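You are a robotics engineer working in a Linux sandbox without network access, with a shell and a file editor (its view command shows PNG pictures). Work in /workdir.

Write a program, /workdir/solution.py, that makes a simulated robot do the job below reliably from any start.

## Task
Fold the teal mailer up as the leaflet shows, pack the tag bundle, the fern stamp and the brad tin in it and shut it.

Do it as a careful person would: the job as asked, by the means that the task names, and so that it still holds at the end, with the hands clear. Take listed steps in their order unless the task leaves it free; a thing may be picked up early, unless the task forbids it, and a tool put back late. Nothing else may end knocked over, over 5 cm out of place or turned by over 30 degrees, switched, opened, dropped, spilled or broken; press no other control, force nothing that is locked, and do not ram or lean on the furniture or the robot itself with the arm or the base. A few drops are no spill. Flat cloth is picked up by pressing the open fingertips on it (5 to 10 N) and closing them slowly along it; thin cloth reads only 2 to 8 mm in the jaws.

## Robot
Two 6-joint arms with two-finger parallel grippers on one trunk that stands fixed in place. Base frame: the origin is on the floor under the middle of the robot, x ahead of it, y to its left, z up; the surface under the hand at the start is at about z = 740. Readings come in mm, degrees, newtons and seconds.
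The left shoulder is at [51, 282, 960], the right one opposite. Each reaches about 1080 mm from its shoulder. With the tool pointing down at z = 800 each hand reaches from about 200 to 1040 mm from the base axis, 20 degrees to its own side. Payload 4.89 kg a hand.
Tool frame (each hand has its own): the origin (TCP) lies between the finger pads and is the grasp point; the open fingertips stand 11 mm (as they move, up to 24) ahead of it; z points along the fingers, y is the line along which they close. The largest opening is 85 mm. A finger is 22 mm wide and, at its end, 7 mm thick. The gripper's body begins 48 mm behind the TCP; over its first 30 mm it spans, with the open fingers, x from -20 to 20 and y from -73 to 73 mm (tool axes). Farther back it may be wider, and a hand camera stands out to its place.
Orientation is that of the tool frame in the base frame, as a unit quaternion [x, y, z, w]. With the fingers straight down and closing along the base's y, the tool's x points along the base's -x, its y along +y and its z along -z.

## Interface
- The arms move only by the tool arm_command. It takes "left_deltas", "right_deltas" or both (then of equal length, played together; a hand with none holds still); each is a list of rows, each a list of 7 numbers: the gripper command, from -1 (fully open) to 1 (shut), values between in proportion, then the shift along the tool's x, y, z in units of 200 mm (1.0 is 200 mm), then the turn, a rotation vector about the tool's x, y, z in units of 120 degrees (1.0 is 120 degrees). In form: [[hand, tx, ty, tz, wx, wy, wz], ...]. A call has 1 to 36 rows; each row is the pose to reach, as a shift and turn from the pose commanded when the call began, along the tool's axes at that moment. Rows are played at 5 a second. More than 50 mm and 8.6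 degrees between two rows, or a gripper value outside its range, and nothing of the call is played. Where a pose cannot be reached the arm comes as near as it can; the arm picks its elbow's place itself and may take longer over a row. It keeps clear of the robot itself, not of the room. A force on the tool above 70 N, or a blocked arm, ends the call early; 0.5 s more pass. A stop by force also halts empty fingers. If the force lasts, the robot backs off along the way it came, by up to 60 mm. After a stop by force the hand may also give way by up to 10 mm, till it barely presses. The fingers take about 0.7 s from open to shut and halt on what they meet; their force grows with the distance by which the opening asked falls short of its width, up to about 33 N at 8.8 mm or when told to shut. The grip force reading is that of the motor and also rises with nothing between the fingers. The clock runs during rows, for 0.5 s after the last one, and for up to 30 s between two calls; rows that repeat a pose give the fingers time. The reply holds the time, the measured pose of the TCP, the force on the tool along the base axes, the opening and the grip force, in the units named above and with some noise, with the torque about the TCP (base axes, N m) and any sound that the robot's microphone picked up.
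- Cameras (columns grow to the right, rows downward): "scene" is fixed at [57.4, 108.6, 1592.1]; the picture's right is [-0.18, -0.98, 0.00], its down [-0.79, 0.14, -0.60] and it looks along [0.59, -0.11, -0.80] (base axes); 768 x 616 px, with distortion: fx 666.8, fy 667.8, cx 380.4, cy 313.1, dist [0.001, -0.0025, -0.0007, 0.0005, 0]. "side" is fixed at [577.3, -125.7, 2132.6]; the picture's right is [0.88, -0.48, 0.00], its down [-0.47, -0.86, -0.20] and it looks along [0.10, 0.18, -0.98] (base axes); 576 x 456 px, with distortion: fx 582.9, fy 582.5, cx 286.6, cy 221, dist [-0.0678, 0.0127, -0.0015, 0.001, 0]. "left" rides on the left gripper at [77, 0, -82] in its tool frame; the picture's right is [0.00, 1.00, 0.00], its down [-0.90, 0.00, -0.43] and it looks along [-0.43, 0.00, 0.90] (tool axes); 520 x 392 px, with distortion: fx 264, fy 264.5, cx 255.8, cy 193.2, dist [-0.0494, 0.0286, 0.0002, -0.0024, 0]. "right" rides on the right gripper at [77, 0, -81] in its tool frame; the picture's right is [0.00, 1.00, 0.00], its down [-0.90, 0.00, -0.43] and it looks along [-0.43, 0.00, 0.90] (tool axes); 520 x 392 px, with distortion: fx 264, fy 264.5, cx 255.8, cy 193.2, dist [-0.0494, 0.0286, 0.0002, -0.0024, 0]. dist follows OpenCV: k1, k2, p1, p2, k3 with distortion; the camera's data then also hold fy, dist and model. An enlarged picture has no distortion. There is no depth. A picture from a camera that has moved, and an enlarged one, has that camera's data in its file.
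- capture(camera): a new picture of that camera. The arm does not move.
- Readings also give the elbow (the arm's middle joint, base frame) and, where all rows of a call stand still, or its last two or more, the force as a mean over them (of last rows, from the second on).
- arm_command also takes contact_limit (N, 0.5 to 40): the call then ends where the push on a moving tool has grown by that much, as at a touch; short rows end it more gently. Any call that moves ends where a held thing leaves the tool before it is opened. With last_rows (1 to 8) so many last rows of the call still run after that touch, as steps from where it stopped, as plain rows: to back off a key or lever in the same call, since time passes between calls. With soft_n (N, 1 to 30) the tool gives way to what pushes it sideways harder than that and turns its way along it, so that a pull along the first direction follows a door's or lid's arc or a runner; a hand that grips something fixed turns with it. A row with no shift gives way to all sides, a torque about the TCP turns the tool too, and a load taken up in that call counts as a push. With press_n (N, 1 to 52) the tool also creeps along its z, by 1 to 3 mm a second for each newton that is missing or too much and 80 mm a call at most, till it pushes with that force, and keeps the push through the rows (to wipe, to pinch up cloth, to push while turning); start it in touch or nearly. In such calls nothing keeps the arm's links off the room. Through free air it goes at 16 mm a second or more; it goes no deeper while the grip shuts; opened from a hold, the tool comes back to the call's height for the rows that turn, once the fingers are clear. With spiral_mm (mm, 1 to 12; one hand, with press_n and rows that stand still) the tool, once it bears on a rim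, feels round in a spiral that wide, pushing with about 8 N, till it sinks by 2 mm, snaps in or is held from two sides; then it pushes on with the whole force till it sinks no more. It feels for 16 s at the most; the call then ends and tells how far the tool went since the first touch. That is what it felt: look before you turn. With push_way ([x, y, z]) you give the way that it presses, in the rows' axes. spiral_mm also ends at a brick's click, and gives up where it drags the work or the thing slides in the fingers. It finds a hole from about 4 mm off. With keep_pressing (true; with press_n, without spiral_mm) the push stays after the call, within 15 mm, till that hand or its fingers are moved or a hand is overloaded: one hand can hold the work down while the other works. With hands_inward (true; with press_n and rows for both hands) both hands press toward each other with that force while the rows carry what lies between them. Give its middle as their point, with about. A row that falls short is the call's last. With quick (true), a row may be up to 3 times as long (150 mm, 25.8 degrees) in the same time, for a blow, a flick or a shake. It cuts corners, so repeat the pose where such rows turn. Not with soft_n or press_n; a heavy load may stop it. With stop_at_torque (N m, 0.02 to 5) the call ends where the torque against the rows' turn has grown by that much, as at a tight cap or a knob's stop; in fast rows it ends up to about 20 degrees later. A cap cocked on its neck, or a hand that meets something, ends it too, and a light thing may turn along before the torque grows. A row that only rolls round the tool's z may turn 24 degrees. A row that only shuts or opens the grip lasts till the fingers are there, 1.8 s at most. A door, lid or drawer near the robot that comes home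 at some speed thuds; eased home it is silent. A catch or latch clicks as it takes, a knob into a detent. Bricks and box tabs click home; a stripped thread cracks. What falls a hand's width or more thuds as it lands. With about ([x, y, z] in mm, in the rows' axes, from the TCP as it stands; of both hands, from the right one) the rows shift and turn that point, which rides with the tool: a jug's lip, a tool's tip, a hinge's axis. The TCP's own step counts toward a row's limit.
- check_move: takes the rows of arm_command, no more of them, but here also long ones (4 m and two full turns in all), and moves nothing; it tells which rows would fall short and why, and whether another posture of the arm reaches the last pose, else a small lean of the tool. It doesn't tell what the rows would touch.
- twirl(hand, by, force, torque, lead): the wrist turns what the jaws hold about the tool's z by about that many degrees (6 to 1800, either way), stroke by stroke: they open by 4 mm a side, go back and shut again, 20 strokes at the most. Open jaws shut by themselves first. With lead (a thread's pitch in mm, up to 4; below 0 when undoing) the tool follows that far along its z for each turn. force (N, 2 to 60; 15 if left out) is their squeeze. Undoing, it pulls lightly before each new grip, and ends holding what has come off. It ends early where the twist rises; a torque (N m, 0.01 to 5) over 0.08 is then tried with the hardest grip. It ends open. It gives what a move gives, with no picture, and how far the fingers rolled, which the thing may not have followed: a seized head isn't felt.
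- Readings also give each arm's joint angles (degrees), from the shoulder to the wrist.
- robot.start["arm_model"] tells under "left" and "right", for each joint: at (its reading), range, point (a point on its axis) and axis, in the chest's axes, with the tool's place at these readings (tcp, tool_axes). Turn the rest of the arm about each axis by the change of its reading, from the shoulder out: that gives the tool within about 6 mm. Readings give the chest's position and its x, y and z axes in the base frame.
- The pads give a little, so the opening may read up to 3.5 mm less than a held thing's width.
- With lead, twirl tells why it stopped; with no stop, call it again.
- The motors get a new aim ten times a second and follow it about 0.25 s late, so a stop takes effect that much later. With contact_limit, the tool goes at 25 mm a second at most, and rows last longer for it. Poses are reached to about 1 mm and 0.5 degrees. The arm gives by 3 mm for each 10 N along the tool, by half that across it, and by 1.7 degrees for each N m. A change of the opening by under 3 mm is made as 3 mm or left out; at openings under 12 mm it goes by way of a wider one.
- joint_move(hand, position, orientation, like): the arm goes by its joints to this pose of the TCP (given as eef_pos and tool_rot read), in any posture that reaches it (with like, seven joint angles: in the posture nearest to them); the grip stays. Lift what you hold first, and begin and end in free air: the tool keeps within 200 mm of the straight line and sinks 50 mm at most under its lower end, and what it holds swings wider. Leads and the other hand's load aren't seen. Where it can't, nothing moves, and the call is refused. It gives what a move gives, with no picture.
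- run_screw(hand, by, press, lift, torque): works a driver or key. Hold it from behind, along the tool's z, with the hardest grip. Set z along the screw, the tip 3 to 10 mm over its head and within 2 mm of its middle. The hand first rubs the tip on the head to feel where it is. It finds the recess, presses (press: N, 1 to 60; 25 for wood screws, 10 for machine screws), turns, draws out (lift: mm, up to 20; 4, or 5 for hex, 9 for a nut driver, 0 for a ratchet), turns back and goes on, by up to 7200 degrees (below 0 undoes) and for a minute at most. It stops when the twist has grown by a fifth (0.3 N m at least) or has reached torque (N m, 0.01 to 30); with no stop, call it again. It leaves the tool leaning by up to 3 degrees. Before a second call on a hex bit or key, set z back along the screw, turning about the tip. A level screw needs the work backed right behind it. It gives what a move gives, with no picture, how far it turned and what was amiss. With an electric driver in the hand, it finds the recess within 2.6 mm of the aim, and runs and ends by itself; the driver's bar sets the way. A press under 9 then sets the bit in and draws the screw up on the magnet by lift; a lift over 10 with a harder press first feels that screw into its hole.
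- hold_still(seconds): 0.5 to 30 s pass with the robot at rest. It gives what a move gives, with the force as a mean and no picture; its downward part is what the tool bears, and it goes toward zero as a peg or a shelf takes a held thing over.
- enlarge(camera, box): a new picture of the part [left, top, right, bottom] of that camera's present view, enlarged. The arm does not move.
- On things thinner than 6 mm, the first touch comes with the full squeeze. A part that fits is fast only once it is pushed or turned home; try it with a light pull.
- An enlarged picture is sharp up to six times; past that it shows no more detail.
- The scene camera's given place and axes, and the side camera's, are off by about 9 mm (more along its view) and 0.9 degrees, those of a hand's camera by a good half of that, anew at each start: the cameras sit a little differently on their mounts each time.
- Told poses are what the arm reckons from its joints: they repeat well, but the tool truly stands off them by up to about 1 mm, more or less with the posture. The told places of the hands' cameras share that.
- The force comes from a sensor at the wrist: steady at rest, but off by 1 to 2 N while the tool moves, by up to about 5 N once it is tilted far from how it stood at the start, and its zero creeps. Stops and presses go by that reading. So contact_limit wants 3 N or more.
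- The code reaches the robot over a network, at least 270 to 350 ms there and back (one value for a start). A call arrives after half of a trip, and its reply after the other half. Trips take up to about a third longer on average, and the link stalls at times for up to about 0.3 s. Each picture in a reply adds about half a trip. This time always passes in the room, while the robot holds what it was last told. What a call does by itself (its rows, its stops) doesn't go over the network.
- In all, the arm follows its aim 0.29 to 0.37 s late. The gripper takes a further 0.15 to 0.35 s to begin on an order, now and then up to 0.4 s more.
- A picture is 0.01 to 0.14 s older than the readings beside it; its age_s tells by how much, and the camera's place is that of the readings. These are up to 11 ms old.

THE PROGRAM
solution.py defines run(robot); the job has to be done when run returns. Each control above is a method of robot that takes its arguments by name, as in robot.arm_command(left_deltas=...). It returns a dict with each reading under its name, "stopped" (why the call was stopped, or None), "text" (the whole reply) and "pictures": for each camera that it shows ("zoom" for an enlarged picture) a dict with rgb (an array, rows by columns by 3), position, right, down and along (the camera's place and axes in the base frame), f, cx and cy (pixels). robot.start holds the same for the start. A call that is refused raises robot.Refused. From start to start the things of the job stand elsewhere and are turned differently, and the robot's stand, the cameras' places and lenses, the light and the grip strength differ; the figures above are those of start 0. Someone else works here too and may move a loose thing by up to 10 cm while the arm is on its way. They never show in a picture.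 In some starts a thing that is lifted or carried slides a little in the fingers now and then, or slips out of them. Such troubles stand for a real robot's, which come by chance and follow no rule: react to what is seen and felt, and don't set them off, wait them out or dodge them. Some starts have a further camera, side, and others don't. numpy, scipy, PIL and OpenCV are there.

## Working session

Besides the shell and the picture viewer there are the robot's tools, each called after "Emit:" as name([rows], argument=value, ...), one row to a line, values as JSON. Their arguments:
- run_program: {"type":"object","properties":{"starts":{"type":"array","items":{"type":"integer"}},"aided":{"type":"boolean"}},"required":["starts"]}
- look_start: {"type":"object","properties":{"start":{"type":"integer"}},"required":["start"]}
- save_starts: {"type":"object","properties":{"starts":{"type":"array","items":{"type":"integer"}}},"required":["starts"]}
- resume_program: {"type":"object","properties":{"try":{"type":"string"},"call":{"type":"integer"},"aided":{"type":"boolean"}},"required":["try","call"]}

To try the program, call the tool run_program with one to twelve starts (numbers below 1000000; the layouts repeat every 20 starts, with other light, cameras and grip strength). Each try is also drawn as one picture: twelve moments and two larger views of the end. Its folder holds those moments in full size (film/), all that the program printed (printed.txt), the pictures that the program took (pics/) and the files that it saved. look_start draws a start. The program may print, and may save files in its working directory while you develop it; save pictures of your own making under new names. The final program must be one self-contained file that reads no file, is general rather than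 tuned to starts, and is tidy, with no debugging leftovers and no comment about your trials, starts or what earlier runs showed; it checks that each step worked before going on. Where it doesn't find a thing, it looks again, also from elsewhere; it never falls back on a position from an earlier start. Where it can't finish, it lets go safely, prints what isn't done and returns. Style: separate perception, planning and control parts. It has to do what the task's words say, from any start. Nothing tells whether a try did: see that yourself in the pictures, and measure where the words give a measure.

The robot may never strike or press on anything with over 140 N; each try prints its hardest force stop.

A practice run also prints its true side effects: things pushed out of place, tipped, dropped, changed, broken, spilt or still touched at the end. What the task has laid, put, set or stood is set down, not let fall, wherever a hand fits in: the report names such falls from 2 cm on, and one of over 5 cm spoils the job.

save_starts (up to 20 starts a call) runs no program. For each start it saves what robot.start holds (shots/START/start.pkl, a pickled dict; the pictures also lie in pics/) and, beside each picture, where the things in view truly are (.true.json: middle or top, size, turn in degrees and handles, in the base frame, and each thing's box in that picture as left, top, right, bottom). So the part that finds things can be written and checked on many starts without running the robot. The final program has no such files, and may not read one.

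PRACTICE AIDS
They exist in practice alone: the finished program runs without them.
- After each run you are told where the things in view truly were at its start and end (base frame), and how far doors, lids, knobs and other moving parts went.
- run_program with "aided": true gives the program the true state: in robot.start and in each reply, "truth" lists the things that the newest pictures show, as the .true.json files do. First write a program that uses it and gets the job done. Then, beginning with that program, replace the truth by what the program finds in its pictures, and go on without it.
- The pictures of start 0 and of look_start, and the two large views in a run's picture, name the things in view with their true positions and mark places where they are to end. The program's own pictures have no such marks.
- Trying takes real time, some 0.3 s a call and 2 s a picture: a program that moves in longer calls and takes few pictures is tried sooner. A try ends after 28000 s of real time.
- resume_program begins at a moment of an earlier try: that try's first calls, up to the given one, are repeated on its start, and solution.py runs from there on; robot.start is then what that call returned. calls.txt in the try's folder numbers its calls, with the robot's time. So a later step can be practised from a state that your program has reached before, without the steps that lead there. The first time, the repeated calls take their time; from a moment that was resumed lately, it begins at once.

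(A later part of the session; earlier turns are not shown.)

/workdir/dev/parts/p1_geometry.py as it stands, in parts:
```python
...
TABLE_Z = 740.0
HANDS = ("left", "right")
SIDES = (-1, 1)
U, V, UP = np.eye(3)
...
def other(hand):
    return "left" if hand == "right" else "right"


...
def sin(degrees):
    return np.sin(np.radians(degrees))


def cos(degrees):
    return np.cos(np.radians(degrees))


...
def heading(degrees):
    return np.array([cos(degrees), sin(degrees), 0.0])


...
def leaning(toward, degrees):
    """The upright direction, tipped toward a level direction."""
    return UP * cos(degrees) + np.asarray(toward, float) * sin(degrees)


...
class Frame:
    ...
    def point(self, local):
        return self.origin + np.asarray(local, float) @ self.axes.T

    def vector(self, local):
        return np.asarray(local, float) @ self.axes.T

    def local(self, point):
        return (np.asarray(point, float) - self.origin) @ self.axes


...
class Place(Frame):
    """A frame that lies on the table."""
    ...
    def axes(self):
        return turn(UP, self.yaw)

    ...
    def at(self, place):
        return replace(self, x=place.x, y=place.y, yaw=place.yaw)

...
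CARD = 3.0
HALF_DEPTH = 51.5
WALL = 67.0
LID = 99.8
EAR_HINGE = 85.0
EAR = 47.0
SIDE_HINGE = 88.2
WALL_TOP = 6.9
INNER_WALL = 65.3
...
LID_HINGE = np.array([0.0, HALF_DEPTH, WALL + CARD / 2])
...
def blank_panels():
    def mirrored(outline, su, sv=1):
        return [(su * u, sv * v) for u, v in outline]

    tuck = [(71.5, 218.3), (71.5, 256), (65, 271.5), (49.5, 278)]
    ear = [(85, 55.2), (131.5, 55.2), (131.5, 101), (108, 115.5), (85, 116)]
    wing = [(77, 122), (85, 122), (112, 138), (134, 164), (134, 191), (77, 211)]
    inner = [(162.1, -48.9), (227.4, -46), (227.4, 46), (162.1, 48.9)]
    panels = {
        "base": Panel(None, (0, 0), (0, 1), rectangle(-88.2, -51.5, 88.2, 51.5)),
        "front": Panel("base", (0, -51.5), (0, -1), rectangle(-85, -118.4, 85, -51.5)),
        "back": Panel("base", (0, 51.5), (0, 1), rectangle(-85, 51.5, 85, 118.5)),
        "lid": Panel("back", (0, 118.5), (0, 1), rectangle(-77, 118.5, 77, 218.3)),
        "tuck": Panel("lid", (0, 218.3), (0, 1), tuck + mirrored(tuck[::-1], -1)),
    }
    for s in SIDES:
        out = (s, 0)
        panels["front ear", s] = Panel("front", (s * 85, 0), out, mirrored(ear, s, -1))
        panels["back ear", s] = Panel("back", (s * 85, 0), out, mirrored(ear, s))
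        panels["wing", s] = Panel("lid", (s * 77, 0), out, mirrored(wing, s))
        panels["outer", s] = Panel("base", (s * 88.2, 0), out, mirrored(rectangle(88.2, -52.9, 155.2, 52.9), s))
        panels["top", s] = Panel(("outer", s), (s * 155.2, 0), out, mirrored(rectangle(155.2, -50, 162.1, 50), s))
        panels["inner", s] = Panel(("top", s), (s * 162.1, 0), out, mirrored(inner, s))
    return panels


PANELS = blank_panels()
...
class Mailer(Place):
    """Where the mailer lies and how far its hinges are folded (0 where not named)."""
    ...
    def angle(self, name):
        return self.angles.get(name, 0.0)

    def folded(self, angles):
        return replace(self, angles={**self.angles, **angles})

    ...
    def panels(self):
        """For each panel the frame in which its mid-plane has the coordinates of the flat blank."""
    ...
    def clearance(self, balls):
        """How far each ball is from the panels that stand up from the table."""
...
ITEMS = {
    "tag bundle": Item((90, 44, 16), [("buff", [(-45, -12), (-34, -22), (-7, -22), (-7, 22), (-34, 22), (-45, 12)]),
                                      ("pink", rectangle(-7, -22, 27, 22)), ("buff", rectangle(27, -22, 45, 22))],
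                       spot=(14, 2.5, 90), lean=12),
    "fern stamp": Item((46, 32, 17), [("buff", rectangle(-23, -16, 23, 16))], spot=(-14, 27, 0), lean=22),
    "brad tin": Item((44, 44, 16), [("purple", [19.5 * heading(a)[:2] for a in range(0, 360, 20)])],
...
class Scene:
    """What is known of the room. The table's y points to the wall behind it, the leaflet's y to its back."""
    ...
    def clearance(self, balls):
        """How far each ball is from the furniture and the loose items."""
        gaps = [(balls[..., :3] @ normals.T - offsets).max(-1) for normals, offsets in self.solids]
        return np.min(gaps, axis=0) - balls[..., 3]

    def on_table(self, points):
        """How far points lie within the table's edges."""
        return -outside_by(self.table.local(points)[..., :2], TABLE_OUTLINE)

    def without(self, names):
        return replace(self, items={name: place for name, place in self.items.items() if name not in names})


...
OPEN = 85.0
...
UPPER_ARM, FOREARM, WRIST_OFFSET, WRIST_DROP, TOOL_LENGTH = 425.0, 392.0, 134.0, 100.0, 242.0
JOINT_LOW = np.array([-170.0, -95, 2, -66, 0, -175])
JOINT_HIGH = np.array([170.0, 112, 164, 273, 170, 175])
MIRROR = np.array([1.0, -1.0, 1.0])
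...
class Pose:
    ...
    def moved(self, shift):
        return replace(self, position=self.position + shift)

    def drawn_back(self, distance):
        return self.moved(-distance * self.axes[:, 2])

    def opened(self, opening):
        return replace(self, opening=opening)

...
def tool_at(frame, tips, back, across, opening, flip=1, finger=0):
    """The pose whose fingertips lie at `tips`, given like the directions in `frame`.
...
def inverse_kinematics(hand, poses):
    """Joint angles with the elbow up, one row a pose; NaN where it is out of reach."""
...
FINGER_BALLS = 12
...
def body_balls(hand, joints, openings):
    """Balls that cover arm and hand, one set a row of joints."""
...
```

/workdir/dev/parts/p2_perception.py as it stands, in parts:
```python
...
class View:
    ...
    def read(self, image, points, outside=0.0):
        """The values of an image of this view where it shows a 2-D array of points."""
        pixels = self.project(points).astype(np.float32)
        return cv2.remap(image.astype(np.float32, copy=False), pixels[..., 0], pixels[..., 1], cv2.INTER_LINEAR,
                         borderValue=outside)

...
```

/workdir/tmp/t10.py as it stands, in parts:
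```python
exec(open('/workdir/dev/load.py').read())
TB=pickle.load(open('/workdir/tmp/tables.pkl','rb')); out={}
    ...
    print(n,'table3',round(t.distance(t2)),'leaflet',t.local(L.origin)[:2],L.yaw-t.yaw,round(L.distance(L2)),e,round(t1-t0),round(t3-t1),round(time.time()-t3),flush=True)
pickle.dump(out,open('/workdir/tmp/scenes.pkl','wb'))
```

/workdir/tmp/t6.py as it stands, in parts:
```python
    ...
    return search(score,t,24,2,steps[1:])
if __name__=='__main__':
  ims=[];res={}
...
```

```bash
cd /workdir; grep -h "^hold\|^pick\|^cam" runs/02[4-9]*/log.txt runs/03*/log.txt | sort | uniq | head -50
cat > dev/parts/p3_planning.py <<'E'
# ======================================================================================
# Planning
# ======================================================================================

# ---- grips: the ways to put a hand to the work ---------------------------------------

@dataclass(frozen=True, eq=False)
class Grip:
    """key_poses() samples a grip's path, from where the hand waits before it begins."""
    mailer: Mailer
    flip: int
    touches_upright_card = True

    def footing(self):
        """The points that need the table under them."""
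        return [self.mailer.origin]


@dataclass(frozen=True, eq=False)
class Lookout(Grip):
    """The hand points at the mailer from above."""
    azimuth: float
    roll: float
    distance: float = 300.0
    touches_upright_card = False

    def key_poses(self):
        corners = self.mailer.local(self.mailer.corners())
        middle = (corners.min(0) + corners.max(0)) * (0.5, 0.35, 0.35)
        back = leaning(heading(self.azimuth), 27)
        return [tool_at(self.mailer, middle + self.distance * back, back, heading(self.azimuth + self.roll), OPEN,
                        self.flip)]


@dataclass(frozen=True, eq=False)
class Press(Grip):
    """Two spread fingertips hold flat card down on the table."""
    spot: tuple
    azimuth: float
    lean: float
    force = 28
    touches_upright_card = False

    def pose(self, lift):
        return tool_at(self.mailer, (*self.spot, CARD + 11 * sin(self.lean) + lift),
                       leaning(heading(self.azimuth), self.lean), heading(self.azimuth + 90), 60, self.flip)

    def key_poses(self):
        return [self.pose(90), self.pose(45), self.pose(0)]


@dataclass(frozen=True, eq=False)
class RimPress(Grip):
    """Two fingertips hold the tray down by the top of a side wall."""
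    side: int
    force = 25

    def pose(self, lift):
        return tool_at(self.mailer, (self.side * 92, -22, 69 + lift), leaning(self.side * U, 25), V, 36, self.flip)

    def key_poses(self):
        return [self.pose(50).moved(self.mailer.vector(self.side * 50 * U)), self.pose(0)]


@dataclass(frozen=True, eq=False)
class Pinch(Grip):
    """The fingers take upright card from above: a back ear or a finished side wall."""
    tips: tuple
    card: float

    def pose(self, opening, lift=0):
        return tool_at(self.mailer, self.tips + lift * UP, UP, -U, 0, self.flip).opened(opening)

    def key_poses(self):
        return [self.pose(32, 90), self.pose(32)]


@dataclass(frozen=True, eq=False)
class FlapGrip(Grip):
    """A fingertip at the free edge of a flap that lies flat; the hand stands over the card."""
    hinge: np.ndarray
    outward: np.ndarray
    length: float
    most: float

    def pose(self, out, height, lean=3.5, opening=OPEN):
        return tool_at(self.mailer, self.hinge + out * self.outward + height * UP, leaning(self.outward, lean),
                       self.outward, opening, self.flip, finger=1)

    def scoop(self, out, height):
        return self.pose(out, max(height, 4.5), 25, 30)

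    def push(self, angle):
        """The fingertip behind the flap, which stands at `angle`."""
        along, behind = np.array([cos(angle), sin(angle)]), 1.5 * np.array([sin(angle), 1 - cos(angle)])
        inset = along if angle >= 65 else np.array([sin(25), cos(25)])
        return self.scoop(*(self.length * along + behind - 12 * inset))

    def key_poses(self):
        return [self.pose(self.length + 6, 100), self.pose(self.length + 6, 0), self.scoop(self.length + 12, 6),
                *(self.push(angle) for angle in np.linspace(45, self.most, 4))]

    def footing(self):
        reach = self.hinge + (self.length + 13) * self.outward
        return self.mailer.point([reach + s * 11 * np.cross(UP, self.outward) for s in SIDES])


@dataclass(frozen=True, eq=False)
class SideGrip(FlapGrip):
    """The path that lifts a side flap and rolls it over the ears into the tray."""
    ROLL = ((167, 92, 85), (132, 108, 85), (92, 108, 85), (69, 100, 85), (57, 85, 85), (49, 72, 85), (45, 58, 85),
            (45, 54, 50), (47, 44, 46), (55, 30, 38), (62, 16, 31), (66, 16, 26))

    @classmethod
    def on(cls, mailer, side):
        return cls(mailer, -side, np.array([side * 158.6, -5, 0]), side * U, 68.8, 80)

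    @property
    def side(self):
        return int(self.outward[0])

    def push(self, angle):
        """The fingertip behind the inner wall while the outer wall stands at `angle`."""
        def way(degrees):
            return np.array([cos(degrees), sin(degrees)])
        slope = 1.5 * angle
        edge = (np.array([SIDE_HINGE - abs(self.hinge[0]), 1.5]) + WALL * way(angle) + WALL_TOP * way(1.25 * angle)
                + INNER_WALL * way(slope) + 1.5 * way(slope - 90))
        return self.scoop(*(edge - 14 * way(max(slope, 65))))

    def upright(self, out, height, opening):
        """The upright hand with the pad of its inner finger `out` from the tray's middle."""
        return tool_at(self.mailer, (self.side * out, -10, height), UP, -U, opening, finger=self.side)

    def key_poses(self):
        return super().key_poses() + [self.upright(*self.ROLL[k]) for k in (0, 2, 6, -1)]


@dataclass(frozen=True, eq=False)
class BackEarGrip(Grip):
    """The fingers hold a creased back ear and lever the back wall up with it, stroke by stroke."""
    side: int
    # the hand's lean from the wall's normal, the fingertips along and out from the wall, the wall's angle at the
    # stroke's end, and the angle that it springs back to
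    STROKES = ((25, 28, 12, 53, 21), (46, 16, 18, 75, 32), (60, 7, 27, 87, None))

    def pose(self, stroke, angle, opening):
        lean, along, out = self.STROKES[stroke][:3]
        wall = self.mailer.folded({"back": angle}).panels["back"]
        return tool_at(wall, (self.side * EAR_HINGE, HALF_DEPTH + along, out), leaning(V, lean), -U, 0).opened(opening)

    def key_poses(self):
        return [self.pose(0, 0, 35).drawn_back(80), self.pose(0, 0, 35), self.pose(0, 53, 0), self.pose(1, 21, 35),
                self.pose(2, 32, 35), self.pose(2, 87, 0), self.pose(2, 87, 25).drawn_back(90)]


@dataclass(frozen=True, eq=False)
class Fork(Grip):
    """The fingers straddle a flap that is clear of the table, and turn with it."""
    name: object
    tips: tuple
    back: np.ndarray
    most: float
    rest: float
    sidestep: float = 0.0

    def pose(self, angle, opening, clear=0.0):
        """With `clear` from 0 to 1 the fingers draw off the flap."""
        shift = clear * (65 * self.back + self.sidestep * np.append(PANELS[self.name].outward, 0))
        flap = self.mailer.folded({self.name: angle}).panels[self.name]
        return tool_at(flap, self.tips + shift, self.back, UP, 6, self.flip).opened(opening)

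    def key_poses(self):
        now = self.mailer.angle(self.name)
        return [self.pose(now, 38, 1), *(self.pose(angle, 6) for angle in np.linspace(now, self.most, 4)),
                self.pose(self.rest, 30, 1)]


@dataclass(frozen=True, eq=False)
class WingSqueeze(Grip):
    """From the side, the fingers close round a half folded wing and the lid and fold it flat."""
    side: int
    PATH = ((165, 30, 8), (120, 30, 6), (85, 32, 5), (62, 34, 4), (56, 22, 3), (52, 12, 2), (50, 0, 0))

    def pose(self, out, before, behind):
        """The fingers' pads stand `before` and `behind` the lid."""
        return tool_at(self.mailer.panels["lid"], (self.side * out, 170.5, (before - behind) / 2),
                       V + self.side * U, UP, before + behind, self.flip)

    def key_poses(self):
        return [self.pose(*self.PATH[k]) for k in (0, 3, -1)]


@dataclass(frozen=True, eq=False)
class LidGrip(Grip):
    """One finger bends the tuck flap in and the other brings the lid down, till the flap is in the tray."""
    along: float
    # the lid's angle and the tuck flap's
    TUCKING = ((4, 35), (20, 48), (28, 62), (35, 75), (38, 90), (42, 105), (47, 115), (54, 116), (61, 115), (67, 112))
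    # the lid's angle, the finger's distance from the lid's end, the hand's lean and its opening
    SHUTTING = ((68, 45, 15, 58), (69, 45, 10, 72), (70, 45, 5, 85), (74, 40, 0, 85), (80, 35, 0, 85),
                (85, 30, 0, 85), (89, 25, 0, 85), (92, 25, 0, 85), (94, 25, 0, 85))

    def on_lid(self, lid, from_end):
        return LID_HINGE + self.along * U + (LID - from_end) * leaning(-V, lid) + 1.5 * leaning(-V, lid - 90)

    def tucking(self, lid, tuck, lift=0):
        facing = lid + tuck - 90
        end = LID_HINGE + self.along * U + LID * leaning(-V, lid)
        front = end + (37 - max(0, lid - 45) / 4) * leaning(-V, lid + tuck) + 1.5 * leaning(-V, facing)
        span = self.on_lid(lid, 45) - front
        lean, opening = np.degrees(np.arctan2(span[2], span[1])), np.linalg.norm(span)
        if lean < 0:
            from_end = (end[2] - front[2]) / cos(lid)
            lean, opening = 0, (self.on_lid(lid, from_end) - front)[1] if from_end > 5 else 70
        front = front + (lift + 7 * max(0, sin(lean - facing))) * leaning(-V, facing)
        return tool_at(self.mailer, front, leaning(-V, lean), leaning(-V, lean + 90), opening, self.flip, finger=1)

    def shutting(self, lid, from_end, lean, opening):
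        return tool_at(self.mailer, self.on_lid(lid, from_end), leaning(-V, lean), leaning(-V, lean + 90), opening,
                       self.flip, finger=-1)

    def key_poses(self):
        return [self.tucking(*self.TUCKING[0], 10).moved(50 * UP), *(self.tucking(*row) for row in self.TUCKING[::3]),
                self.shutting(*self.SHUTTING[-1])]


@dataclass(frozen=True, eq=False)
class ItemGrip(Grip):
    """The hand takes an item leaning as it has to in the tray, where it fits only when closing along u."""
    name: str
    pick: Place

    @property
    def width(self):
        item = ITEMS[self.name]
        return item.size[1] if item.spot[2] else item.size[0]

    def over(self, place, height, opening):
        lean = ITEMS[self.name].lean
        return tool_at(place, (0, 0, 3 + 11 * sin(lean) + height), leaning(-V, lean), -U, self.width).opened(opening)

    def taking(self, height, opening):
        return self.over(self.pick, height, opening)

    def putting(self, height, opening):
        return self.over(self.mailer.place(*ITEMS[self.name].spot[:2], 0), CARD + height, opening)

    def shoving(self, along, height):
        """The shut fingers in the tray, level with the item."""
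        return tool_at(self.mailer, (along, ITEMS[self.name].spot[1], 9 + height), leaning(-V, 12), -U, 0)

    def key_poses(self):
        return [self.taking(90, self.width + 18), self.taking(0, self.width + 18),
                self.putting(90, self.width), self.putting(0, self.width)]


# ---- the steps of the job ------------------------------------------------------------

FLIPS = (1, -1)


def presses(mailer, side, us, vs, azimuths):
    """Ways to hold the blank down, given for work on its right side."""
    return [Press(mailer, flip, (side * u, v), 90 + side * (azimuth - 90), lean)
            for v, u, azimuth, lean, flip in itertools.product(vs, us, azimuths, (15, 25, 35), FLIPS)]


def side_wall(side, angle):
    return {(part, side): angle for part in ("outer", "top", "inner")}


@dataclass(frozen=True)
class Step:
    """choices(scene) lists pairs: grips for the working hand, grips for the holding hand."""
    side: int = 0

    def __str__(self):
        return self.words.format({-1: "left", 0: "", 1: "right"}[self.side])

    def shapes(self, mailer):
        """The shapes that the mailer passes through."""
        return [mailer, mailer.folded(self.result)]


class FrontWall(Step):
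    words, result = "fold the front wall up", {"front": 87}

    def choices(self, scene):
        return [([FlapGrip(scene.mailer, flip, np.array([s * 45, -HALF_DEPTH, 0]), -V, WALL, 150) for flip in FLIPS],
                 presses(scene.mailer, s, (-30, -40, -50), (36,), (130, 110, 150, 90))) for s in (1, -1)]

    def shapes(self, mailer):
        return [mailer.folded({"front": angle}) for angle in (87, 145)]


class FrontEar(Step):
    words = "fold the {} front ear in"
    result = property(lambda self: {("front ear", self.side): 87})

    def choices(self, scene):
        return [([Fork(scene.mailer, flip, ("front ear", self.side), (self.side * 121, -81.5, 0), -V, 150, 88)
                  for flip in FLIPS], presses(scene.mailer, self.side, (-30, -50), (30, 45), (150, 180, 120)))]


class BackEar(Step):
    words = "crease the {} back ear"
    result = property(lambda self: {("back ear", self.side): 89})

    def choices(self, scene):
        s = self.side
        return [([FlapGrip(scene.mailer, flip, np.array([s * EAR_HINGE, 80, 0]), s * U, EAR, 168) for flip in FLIPS],
                 presses(scene.mailer, s, (-30, -50), (60, 45), (180, 150, 210, 120)))]


class BackWall(Step):
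    """The back wall springs back, so one hand keeps it up till the other has locked it with a side wall."""
    words = "raise the back wall and roll the {} side wall in"
    result = property(lambda self: {"back": 90, **side_wall(self.side, 90)})

    def choices(self, scene):
        return [([BackEarGrip(scene.mailer, 1, -self.side)],
                 [Press(scene.mailer, flip, (self.side * 135, 0), 90 - 90 * self.side, lean)
                  for lean in (20, 10) for flip in FLIPS])]

    def shapes(self, mailer):
        return [mailer.folded({"back": angle}) for angle in (50, 88)]


class SideWall(Step):
    words = "roll the {} side wall in"
    result = property(lambda self: side_wall(self.side, 90))

    def choices(self, scene):
        return [([SideGrip.on(scene.mailer, self.side)], [wall_pinch(scene.mailer, -self.side)])]


def wall_pinch(mailer, side):
    return Pinch(mailer, 1, (side * 84.7, -20, 22), 9.0)


def rim_presses(mailer, side):
    return [RimPress(mailer, flip, side) for flip in FLIPS]


class Wing(Step):
    words = "bend the {} wing in"
    result = property(lambda self: {("wing", self.side): 54})

    def choices(self, scene):
        s = self.side
        return [([Fork(scene.mailer, -s, ("wing", s), (s * 117, 168.5, 0), V, 105, 54, 40)],
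                 rim_presses(scene.mailer, -s))]


class WingCrease(Step):
    words = "crease the {} wing"
    result = property(lambda self: {("wing", self.side): 93})

    def choices(self, scene):
        return [([WingSqueeze(scene.mailer, flip, self.side) for flip in FLIPS], rim_presses(scene.mailer, -self.side))]


class Tuck(Step):
    words, result = "bend the tuck flap", {"tuck": 35}

    def choices(self, scene):
        return [([Fork(scene.mailer, flip, "tuck", (s * 20, 246.3, 0), V, 90, 43) for flip in FLIPS],
                 rim_presses(scene.mailer, -s)) for s in (1, -1)]

    def shapes(self, mailer):
        return [mailer]


class Shut(Step):
    words, result = "shut the lid", {"lid": 91, "tuck": 88, ("wing", -1): 90, ("wing", 1): 90}

    def choices(self, scene):
        return [([LidGrip(scene.mailer, flip, s * 15) for flip in FLIPS], rim_presses(scene.mailer, -s))
                for s in (1, -1)]

    def shapes(self, mailer):
        return [mailer.folded(self.result)]


@dataclass(frozen=True)
class Pack(Step):
    name: str = ""
    result = {}

    def __str__(self):
        return f"pack the {self.name}"

    def choices(self, scene):
        item, place = ITEMS[self.name], scene.items[self.name]
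        turns = range(0, 360, 30 if item.round else 180)
        return [([ItemGrip(scene.mailer, 1, self.name, place.place(0, 0, angle - item.spot[2])) for angle in turns],
                 [Lookout(scene.mailer, 1, azimuth, 90, 380) for azimuth in (180, 0, 150, 30, 210, -30)])]


# ---- choosing hands, grips, places and routes ----------------------------------------

AMPLE = 30.0


@dataclass(frozen=True)
class Plan:
    """The working hand, the grips of both hands, and the least room (mm) that they leave."""
    slack: float = -np.inf
    hand: str = None
    work: Grip = None
    hold: Grip = None


def joint_slack(joints):
    """Roughly how many mm an arm may still move before it meets a limit or a singular posture."""
    stretch = (UPPER_ARM + FOREARM) * (1 - cos(joints[:, 2] / 2))
    return np.minimum(stretch, 3 * np.minimum(joints - JOINT_LOW, JOINT_HIGH - joints).min(1))


def gap_between(balls, others):
    balls, others = balls.reshape(-1, 4), others.reshape(-1, 4)
    return (cdist(balls[:, :3], others[:, :3]) - balls[:, 3:] - others[:, 3]).min()


def rate(scene, hand, grips, shapes):
    """For each grip: its slack, the grip, and the balls that cover the arm along its path."""
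    paths = [grip.key_poses() for grip in grips]
    poses = [pose for path in paths for pose in path]
    joints = inverse_kinematics(hand, poses)
    reached = ~np.isnan(joints).any(1)
    joints = np.nan_to_num(joints)
    balls = body_balls(hand, joints, [pose.opening for pose in poses])
    body = balls[:, :-FINGER_BALLS]
    slack = np.min([joint_slack(joints), scene.clearance(balls).min(1),
                    (body[..., 2] - body[..., 3]).min(1) - TABLE_Z,
                    *(20 + 3 * shape.clearance(body if grips[0].touches_upright_card else balls).min(1)
                      for shape in shapes)], axis=0)
    slack[~reached] = -np.inf
    rated = []
    for grip, rows in zip(grips, np.split(np.arange(len(poses)), np.cumsum([len(path) for path in paths])[:-1])):
        if np.abs(np.diff(joints[rows, 5])).max(initial=0) < 180:
            rated.append((min(AMPLE, slack[rows].min(), scene.on_table(grip.footing()).min()), grip, balls[rows]))
    return rated


def plan_pair(scene, works, holds, shapes, hands=HANDS, best=Plan(), enough=AMPLE):
    """The pair of grips with the most slack if it beats `best`; of equals, the earliest."""
    for hand in hands:
        rated_works = [rated for rated in rate(scene, hand, works, shapes) if rated[0] > best.slack]
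        rated_holds = rate(scene, other(hand), holds, shapes) if rated_works else []
        for (hold_slack, hold, hold_balls), (work_slack, work, work_balls) in itertools.product(rated_holds, rated_works):
            if min(work_slack, hold_slack) > best.slack + 1:
                slack = min(work_slack, hold_slack, gap_between(work_balls, hold_balls))
                best = Plan(slack, hand, work, hold) if slack > best.slack + 1 else best
            if best.slack >= enough:
                return best
    return best


def plan_step(scene, step, enough=AMPLE):
    best = Plan()
    room = scene.without([step.name]) if isinstance(step, Pack) else scene
    for works, holds in step.choices(scene):
        if best.slack < enough:
            hands = HANDS if step.side < 0 else HANDS[::-1]
            best = plan_pair(room, works, holds, step.shapes(scene.mailer), hands, best, enough)
    if isinstance(step, BackWall) and best.work:
        side = plan_pair(scene, [SideGrip.on(scene.mailer, step.side)], [best.work], [], [other(best.hand)])
        best = replace(best, slack=min(best.slack, side.slack))
    return best


E
sed -i 's/JOINT_LOW = np.array(\[-170.0, -95, 2, -66, 0, -175\])/JOINT_LOW = np.array([-170.0, -95, 2, -66, 12, -175])/; s/JOINT_HIGH = np.array(\[170.0, 112, 164, 273, 170, 175\])/JOINT_HIGH = np.array([170.0, 112, 164, 273, 168, 175])/' dev/parts/p1_geometry.py
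cat > tmp/t11.py <<'E'
exec(open('/workdir/dev/load.py').read())
S=pickle.load(open('/workdir/tmp/scenes.pkl','rb'))
def scene_of(n):
    d=S[n]; return Scene(Place(*d['table']),Place(*d['leaflet']),Mailer(*d['mailer']),{k:Place(*p) for k,p in d['items'].items()})
def steps(s): return [FrontWall(),FrontEar(1),FrontEar(-1),BackEar(1),BackEar(-1),BackWall(s),SideWall(-s),*(Pack(name=k) for k in ITEMS),Wing(1),WingCrease(1),Wing(-1),WingCrease(-1),Tuck(),Shut()]
def slacks(sc,s):
    o=[]
    for st in steps(s):
        p=plan_step(sc,st); o.append(p)
        sc=replace(sc,mailer=sc.mailer.folded(st.result))
        if isinstance(st,Pack): sc=sc.without([st.name])
    return o
def fmt(o): return ' '.join(f'{max(p.slack,-99):4.0f}{(p.hand or "-")[0]}' for p in o)
if __name__=='__main__':
    for n in range(20):
        sc=scene_of(n); t=time.time()
        first=[plan_step(sc,BackEar(s)) for s in SIDES]
        sc=replace(sc,mailer=sc.mailer.at(sc.table.place(280-435,175-265,0)))
        print(f'{n:2d}',fmt(first),'|',fmt(slacks(sc,1)),round(time.time()-t,2))
    sc=scene_of(13); sc=replace(sc,mailer=Mailer(582,137,-46.5))
    for st,p in zip(steps(1),slacks(sc,1)): print(st,round(p.slack),p.hand,p.work.flip,p.work.key_poses()[1].axes[:,0]@sc.mailer.axes,{k:v for k,v in vars(p.hold).items() if k!='mailer'})
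E
python3 tmp/t11.py
```

```text
cam [ 1. -0.  0.]
cam [-0.7 -0.   0.7]
cam [-0.7 -0.  -0.7]
hold left (np.float64(52.78014773617804), 0, (-50, 36, 110, 35, -1))
hold left (np.float64(52.78014773617805), 0, (-50, 36, 110, 35, -1))
hold left (np.float64(52.780147736178066), 0, (-50, 36, 110, 35, -1))
hold left (np.float64(58.46097169866623), 0, (-50, 60, 180, 35, -1))
hold left (np.float64(58.46097169866627), 0, (-50, 60, 180, 35, -1))
hold left (np.float64(58.460971698666285), 0, (-50, 60, 180, 35, -1))
hold right (np.float64(-0.5489830208495761), 0, (40, -10, -60, 0, 1))
hold right (np.float64(36.4558283265726), 0, (30, 30, 0, 25, -1))
hold right (np.float64(36.45582832657263), 0, (30, 30, 0, 25, -1))
hold right (np.float64(36.45582832657266), 0, (30, 30, 0, 25, -1))
hold right (np.float64(36.4558283265727), 0, (30, 30, 0, 25, -1))
hold right (np.float64(41.95609392187972), 0, (135, 0, 0, 20, 1))
hold right (np.float64(41.95609392187991), 0, (135, 0, 0, 20, 1))
pick left [ 29.2 -13.1]
pick left [-0.3]
pick left [-2.8]
pick left [15.5 -3.6]
pick left [25.6 -3.2]
pick left [25.6 -3.7]
pick left [30.2 -3.1]
pick left [33.4 33.4]
pick left [59.]
pick left [60]
pick left [9.6]
pick right [  4.8 -26.2]
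pick right [ 60 -99]
pick right [51.]
pick right [59.]
pick right [60 60]
 0   30l    9r |   30r   30r   30l   30r   30l  -51l   -4l   30r   30r   30r  -25l   30r  -99-   18r    6r   30r 0.26
 1   30l   30r |   30r   26r   30l   30r   30l  -51l  -24l   30r   30r   30r  -31l   26r  -99-   13r    6r   30l 0.27
 2   30r   26l |   30r   30r   30l   23r   30l  -51l   26l   25r   17r   30r  -25l    4r  -99-   30l    6r   30l 0.32
 3   30l   11r |   30r   30r   30l   30r   30l  -51l   26l   25r   30r   30r  -99-   30r  -99-   30l    6l   30l 0.22
 4   30l   30r |   -1l   10r   30l   26r   30l  -51l   26l   25r   24r   21r  -99-   30r  -99-   30l  -59l   30l 0.32
 5   30r   16l |   30r   15r   30l  -13r   29l  -51l   11l   30r   30r   30r  -25l   26r  -99-   27l    6r   30l 0.28
 6   30l   30r |   30r   30r   30l   28r   30l  -51l   26l   30r   28r   30r  -25r   30r  -99-   30l    6r   30r 0.22
 7   30l   30r |   30l   30r   30l   30r   30l  -99r   26l   30r   30r   30r  -99-   30r  -99-   30l    6l   30r 0.25
 8   30l   16l |   30r   30r   30l  -55l   29l  -51l   26l   30r   30r   30r  -25l  -99-  -99-   30l    5l   30l 0.26
 9   30l   13l |   30r   30r   30l   27r   30l  -51l   13l   30r   30r   30l  -25l   27r  -99-   29l    6r   30l 0.27
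10   30l   20r |   30r   30r   30l   26r   30l  -51l   -2l   30r   14r   30r  -25l   30r  -99-   14l    6r   30r 0.28
11   30r   25r |   30r   30r   30l   30r   30l  -51l   -0l   13r   30r   30r  -25l   30r  -99-   16r    6r   30r 0.35
12   30l  -10r |   30r   30r   30l    2r   30l  -51l   -8l   30r   30r   30r  -27l   30r  -99-   16l    6r   30l 0.26
13   30l   30r |   30r   30r   30l   30r   30l  -51l   10l   30r   30r   30r  -25l   30r  -99-   27l    6r   30l 0.26
14   19r   23r |   30r   30r   30l   17r   30l  -51l  -25l   30r   30r   30r  -27l   27r  -99-   17r    6r   30l 0.32
15   30r   30l |   30r   30r   30l   22r   30l  -51l   26l   18r   22r   30r  -25l    4r  -99-   30l    6r   30l 0.32
16   30l   11r |   30r   30r   30l   11r   30l  -51l   26l   24r   30r   30r  -25r   29r  -99-   30l    6r   30r 0.25
17   30l   -2r |   30r   30r   30l   -3r   30l  -51l   26l   30r  -85r   30r  -99-   30r  -99-   30l    6r   30l 0.28
18   24r   30r |   30r   30r   30l   30r   30l  -51l  -28l   30r   30r   30r  -30l   24r  -99-   15r    6r   30l 0.29
19   30l   21l |   30r   30r   30l   27r   30l  -51l   12l   30r   12r   30r  -25l   27r  -99-   29l    6r   30l 0.28
fold the front wall up 24 right 1 [1. 0. 0.] {'flip': -1, 'spot': (30, 36), 'azimuth': 50, 'lean': 25}
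fold the right front ear in 30 right 1 [-1. -0.  0.] {'flip': -1, 'spot': (-30, 30), 'azimuth': 150, 'lean': 15}
fold the left front ear in 30 left -1 [1. 0. 0.] {'flip': -1, 'spot': (30, 30), 'azimuth': 0, 'lean': 15}
crease the right back ear 30 right -1 [-0. -1.  0.] {'flip': -1, 'spot': (-30, 60), 'azimuth': 180, 'lean': 25}
crease the left back ear 30 left 1 [-0. -1.  0.] {'flip': -1, 'spot': (30, 60), 'azimuth': 0, 'lean': 25}
raise the back wall and roll the right side wall in -51 left 1 [-0.   -0.91  0.42] {'flip': 1, 'spot': (135, 0), 'azimuth': 0, 'lean': 20}
roll the left side wall in 18 left 1 [-0. -1.  0.] {'flip': 1, 'tips': (84.7, -20, 22), 'card': 9.0}
pack the tag bundle 30 right 1 [-0.28 -0.94 -0.21] {'flip': 1, 'azimuth': 180, 'roll': 90, 'distance': 380}
pack the fern stamp 30 right 1 [ 0.88 -0.28 -0.37] {'flip': 1, 'azimuth': 180, 'roll': 90, 'distance': 380}
pack the brad tin 30 right 1 [ 0.87  0.49 -0.05] {'flip': 1, 'azimuth': 180, 'roll': 90, 'distance': 380}
bend the right wing in -25 left -1 [-1. -0.  0.] {'flip': 1, 'side': -1}
crease the right wing 30 right 1 [ 0.71 -0.   -0.71] {'flip': 1, 'side': -1}Traceback (most recent call last):
  File "/workdir/tmp/t11.py", line 21, in <module>
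    for st,p in zip(steps(1),slacks(sc,1)): print(st,round(p.slack),p.hand,p.work.flip,p.work.key_poses()[1].axes[:,0]@sc.mailer.axes,{k:v for k,v in vars(p.hold).items() if k!='mailer'})
                                                     ~~~~~^^^^^^^^^
OverflowError: cannot convert float infinity to integer
```

```bash
cd /workdir; python3 - <<'E'
s=open('dev/parts/p3_planning.py').read()
s=s.replace('''    """key_poses() samples a grip's path, from where the hand waits before it begins."""
    mailer: Mailer
    flip: int
    touches_upright_card = True
''','''    """key_poses() samples a grip's path, from where the hand waits before it begins."""
    mailer: Mailer
    flip: int
    clear_of_card = slice(0, 1)  # which of the arm's balls have to keep off upright card
''')
s=s.replace("    touches_upright_card = False\n","    clear_of_card = slice(None)\n")
s=s.replace('''    name: str
    pick: Place
''','''    name: str
    pick: Place
    clear_of_card = slice(-FINGER_BALLS)
''')
s=s.replace("shape.clearance(body if grips[0].touches_upright_card else balls).min(1)\n                      for shape in shapes)]","shape.clearance(balls[:, grips[0].clear_of_card]).min(1) for shape in shapes)]")
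s=s.replace('Fork(scene.mailer, -s, ("wing", s)','Fork(scene.mailer, s, ("wing", s)')
s=s.replace('''    def shapes(self, mailer):
        return [mailer]

''','').replace('''    def shapes(self, mailer):
        return [mailer.folded(self.result)]

''','')
s=s.replace('''def rim_presses(mailer, side):
    return [RimPress(mailer, flip, side) for flip in FLIPS]
''','''def rim_presses(mailer, side):
    return [RimPress(mailer, -side, side)]
''')
open('dev/parts/p3_planning.py','w').write(s)
E
cat >> tmp/t11.py <<'E'
    for s in SIDES: print(sc.mailer.axes.T@rim_presses(sc.mailer,s)[0].pose(0).axes[:,0])
E
python3 tmp/t11.py
```

```text
 0   30l    9r |   30r   30r   30l   30r   30l   -2l   -4l   30r   30r   30r   30r   30r   30l   18r    6r   30r 0.24
 1   30l   30r |   30r   26r   30l   30r   30l   11l  -24l   30r   30r   30r   26r   26r   30l   13r    6r   30l 0.24
 2   30r   26l |   30r   30r   30l   23r   30l   10l   29l   25r   17r   30r   30r    4r   30l   30l    6r   30l 0.31
 3   30l   11r |   30r   30r   30l   30r   30l   18l   29l   25r   30r   30r   30r   30r   30l   30l    6l   30l 0.24
 4   30l   30r |   -1l   10r   30l   26r   30l   -1l   29l   25r   24r   21r   30r   30r   30l   30l  -59l   30l 0.33
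 5   30r   16l |   30r   15r   30l  -13r   29l  -17l   11l   30r   30r   30r   30r   26r   30l   27l    6r   30l 0.27
 6   30l   30r |   30r   30r   30l   28r   30l    5l   29l   30r   28r   30r   30r   30r   30l   30l    6r   30r 0.22
 7   30l   30r |   30l   30r   30l   30r   30l  -14l   29l   30r   30r   30r   30r   30r   30l   30l    6l   30r 0.24
 8   30l   16l |   30r   30r   30l  -55l   29l   24l   29l   30r   30r   30r   -7l  -99-   30l   30l    5l   30l 0.25
 9   30l   13l |   30r   30r   30l   27r   30l   28l   13l   30r   30r   30l   30r   27r   30l   29l    6r   30l 0.24
10   30l   20r |   30r   30r   30l   26r   30l   28l   -2l   30r   14r   30r   30r   30r   30l   14l    6r   30r 0.24
11   30r   25r |   30r   30r   30l   30r   30l  -17l   -0l   13r   30r   30r   30r   30r   30l   16r    6r   30r 0.29
12   30l  -10r |   30r   30r   30l    2r   30l   28l   -8l   30r   30r   30r   30r   30r   30l   16l    6r   30l 0.23
13   30l   30r |   30r   30r   30l   30r   30l   26l   10l   30r   30r   30r   30r   30r   30l   27l    6r   30l 0.23
14   19r   23r |   30r   30r   30l   17r   30l    8l  -25l   30r   30r   30r   27r   27r   30l   17r    6r   30l 0.3
15   30r   30l |   30r   30r   30l   22r   30l   28l   29l   18r   22r   30r   30r    4r   30l   30l    6r   30l 0.31
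16   30l   11r |   30r   30r   30l   11r   30l   17l   29l   24r   30r   30r   30r   29r   30l   30l    6r   30r 0.24
17   30l   -2r |   30r   30r   30l   -3r   30l   25l   29l   30r  -85r   30r   30r   30r   30l   30l    6r   30l 0.25
18   24r   30r |   30r   30r   30l   30r   30l   28l  -28l   30r   30r   30r   24r   24r   30l   15r    6r   30l 0.28
19   30l   21l |   30r   30r   30l   27r   30l   28l   12l   30r   12r   30r   30r   27r   30l   29l    6r   30l 0.27
fold the front wall up 24 right 1 [1. 0. 0.] {'flip': -1, 'spot': (30, 36), 'azimuth': 50, 'lean': 25}
fold the right front ear in 30 right 1 [-1. -0.  0.] {'flip': -1, 'spot': (-30, 30), 'azimuth': 150, 'lean': 15}
fold the left front ear in 30 left -1 [1. 0. 0.] {'flip': -1, 'spot': (30, 30), 'azimuth': 0, 'lean': 15}
crease the right back ear 30 right -1 [-0. -1.  0.] {'flip': -1, 'spot': (-30, 60), 'azimuth': 180, 'lean': 25}
crease the left back ear 30 left 1 [-0. -1.  0.] {'flip': -1, 'spot': (30, 60), 'azimuth': 0, 'lean': 25}
raise the back wall and roll the right side wall in 11 left 1 [-0.   -0.91  0.42] {'flip': 1, 'spot': (135, 0), 'azimuth': 0, 'lean': 20}
roll the left side wall in 18 left 1 [-0. -1.  0.] {'flip': 1, 'tips': (84.7, -20, 22), 'card': 9.0}
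pack the tag bundle 30 right 1 [-0.28 -0.94 -0.21] {'flip': 1, 'azimuth': 180, 'roll': 90, 'distance': 380}
pack the fern stamp 30 right 1 [ 0.88 -0.28 -0.37] {'flip': 1, 'azimuth': 180, 'roll': 90, 'distance': 380}
pack the brad tin 30 right 1 [ 0.87  0.49 -0.05] {'flip': 1, 'azimuth': 180, 'roll': 90, 'distance': 380}
bend the right wing in 30 right 1 [1. 0. 0.] {'flip': 1, 'side': -1}
crease the right wing 30 right 1 [ 0.71 -0.   -0.71] {'flip': 1, 'side': -1}
bend the left wing in 30 left -1 [-1. -0.  0.] {'flip': -1, 'side': 1}
crease the left wing 30 left 1 [0.71 0.   0.71] {'flip': -1, 'side': 1}
bend the tuck flap 6 right 1 [1. 0. 0.] {'flip': 1, 'side': -1}
shut the lid 30 right 1 [1. 0. 0.] {'flip': 1, 'side': -1}
[-0.91  0.   -0.42]
[ 0.91 -0.   -0.42]
```

```bash
cd /workdir; cat > tmp/t12.py <<'E'
exec(open('/workdir/tmp/t11.py').read().split("if __name__")[0])
def detail(sc,hand,g,og=None):
    P=g.key_poses(); j=inverse_kinematics(hand,P); b=body_balls(hand,j,[p.opening for p in P])
    print(type(g).__name__,hand,'joint',joint_slack(j).round(),'room',sc.clearance(b).min(1).round(),'table',((b[:,:-12,2]-b[:,:-12,3]).min(1)-740).round(),'foot',sc.on_table(g.footing()).min().round())
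    print(j.round())
    if og:
        Q=og.key_poses(); c=body_balls(other(hand),inverse_kinematics(other(hand),Q),[p.opening for p in Q]); print('gap',np.array([[gap_between(x,y) for x in b] for y in c]).round())
if __name__=='__main__':
    sc=scene_of(13); sc=replace(sc,mailer=Mailer(582,137,-46.5)); o=slacks(sc,1)
    p=o[-2]; detail(sc,p.hand,p.work,p.hold)
    p=o[6]; detail(sc,p.hand,p.work,p.hold)
    sc=scene_of(1); sc=replace(sc,mailer=sc.mailer.at(sc.table.place(280-435,175-265,0)));o=slacks(sc,1)
    p=o[6]; detail(sc,p.hand,p.work,p.hold)
    sc=scene_of(4); sc=replace(sc,mailer=sc.mailer.at(sc.table.place(280-435,175-265,0)));o=slacks(sc,1)
    p=o[-2]; detail(sc,p.hand,p.work,p.hold)
E
python3 tmp/t12.py
```

```text
Fork right joint [ 50.  74. 220. 174.  70. 178.] room [97. 97. 97. 97. 97. 97.] table [162. 162. 162. 162.   6. 162.] foot 155.0
[[ 36.  47.  40.  87.  90. -98.]
 [ 36.  48.  49.  97.  90. -98.]
 [ 34.  33.  88. 151.  85. -98.]
 [ 32.  39. 106. 204.  80. -96.]
 [ 31.  59. 100. 250.  78. -90.]
 [ 32.  24. 105. 171.  82. -98.]]
gap [[159. 137. 113. 116. 117. 141.]
 [128. 113.  99.  81.  80. 105.]]
SideGrip left joint [ 84.  71.  18.  59.  72.  85.  96.  80. 114. 128. 129.] room [97. 97. 97. 97. 97. 97. 97. 97. 97. 97. 97.] table [162.  85.  96. 162. 162. 162. 162. 162. 162. 141. 111.] foot 69.0
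[[  0.   2. 136. 141.  87.  44.]
 [  0.  20. 140. 163.  87.  44.]
 [-19.  18. 158. 187.  67.  26.]
 [ -6.   1. 144. 162.  70.  40.]
 [ -3.   3. 140. 160.  71.  44.]
 [  1.   6. 136. 159.  72.  47.]
 [  4.   9. 132. 160.  73.  50.]
 [  1.   3. 137. 140.  90.  44.]
 [  8.   9. 126. 135.  90.  51.]
 [ 11.  20. 121. 142.  90.  55.]
 [ 12.  25. 121. 146.  90.  55.]]
gap [[140. 168. 233. 138. 110.  81.  52. 154.  78.  47.  55.]
 [141. 141. 217. 141. 115.  88.  59. 153.  84.  31.  29.]]
SideGrip left joint [ 50.  33. -24.  25.  38.  50.  61.  46.  79.  90.  90.] room [97. 97. 70. 97. 97. 97. 97. 97. 97. 97. 97.] table [162.  85.  96. 162. 162. 162. 162. 162. 162. 141. 111.] foot 40.0
[[ -5. -10. 147. 139.  87.  40.]
 [ -5.  14. 153. 169.  87.  40.]
 [-36.  11. 172. 188.  65.  10.]
 [-14. -14. 156. 155.  69.  33.]
 [ -9. -11. 151. 156.  70.  38.]
 [ -4.  -7. 147. 157.  71.  43.]
 [ -0.  -2. 144. 160.  72.  47.]
 [ -5. -10. 149. 138.  90.  40.]
 [  5.  -1. 138. 136.  90.  49.]
 [  9.  12. 134. 146.  90.  54.]
 [ 10.  17. 134. 151.  90.  55.]]
gap [[140. 168. 233. 138. 110.  81.  52. 154.  78.  47.  55.]
 [141. 141. 217. 141. 115.  88.  59. 153.  84.  31.  29.]]
Fork left joint [106. 106.  87.  74.  20.  75.] room [ 97.  97.  97.  97. -59.  97.] table [162. 162. 162. 162.   6. 162.] foot 175.0
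[[ 50.  35.  61.  96.  90. 140.]
 [ 50.  36.  68. 105.  90. 140.]
 [ 60.  32.  86. 134. 116. 146.]
 [ 68.  41.  94. 168. 143. 141.]
 [ 71.  68.  74. 232. 161.  90.]
 [ 67.  29.  90. 139. 129. 150.]]
gap [[129.  98.  68. -18.   4.  -8.]
 [109.  87.  60. -18.  -6.  -3.]]
```

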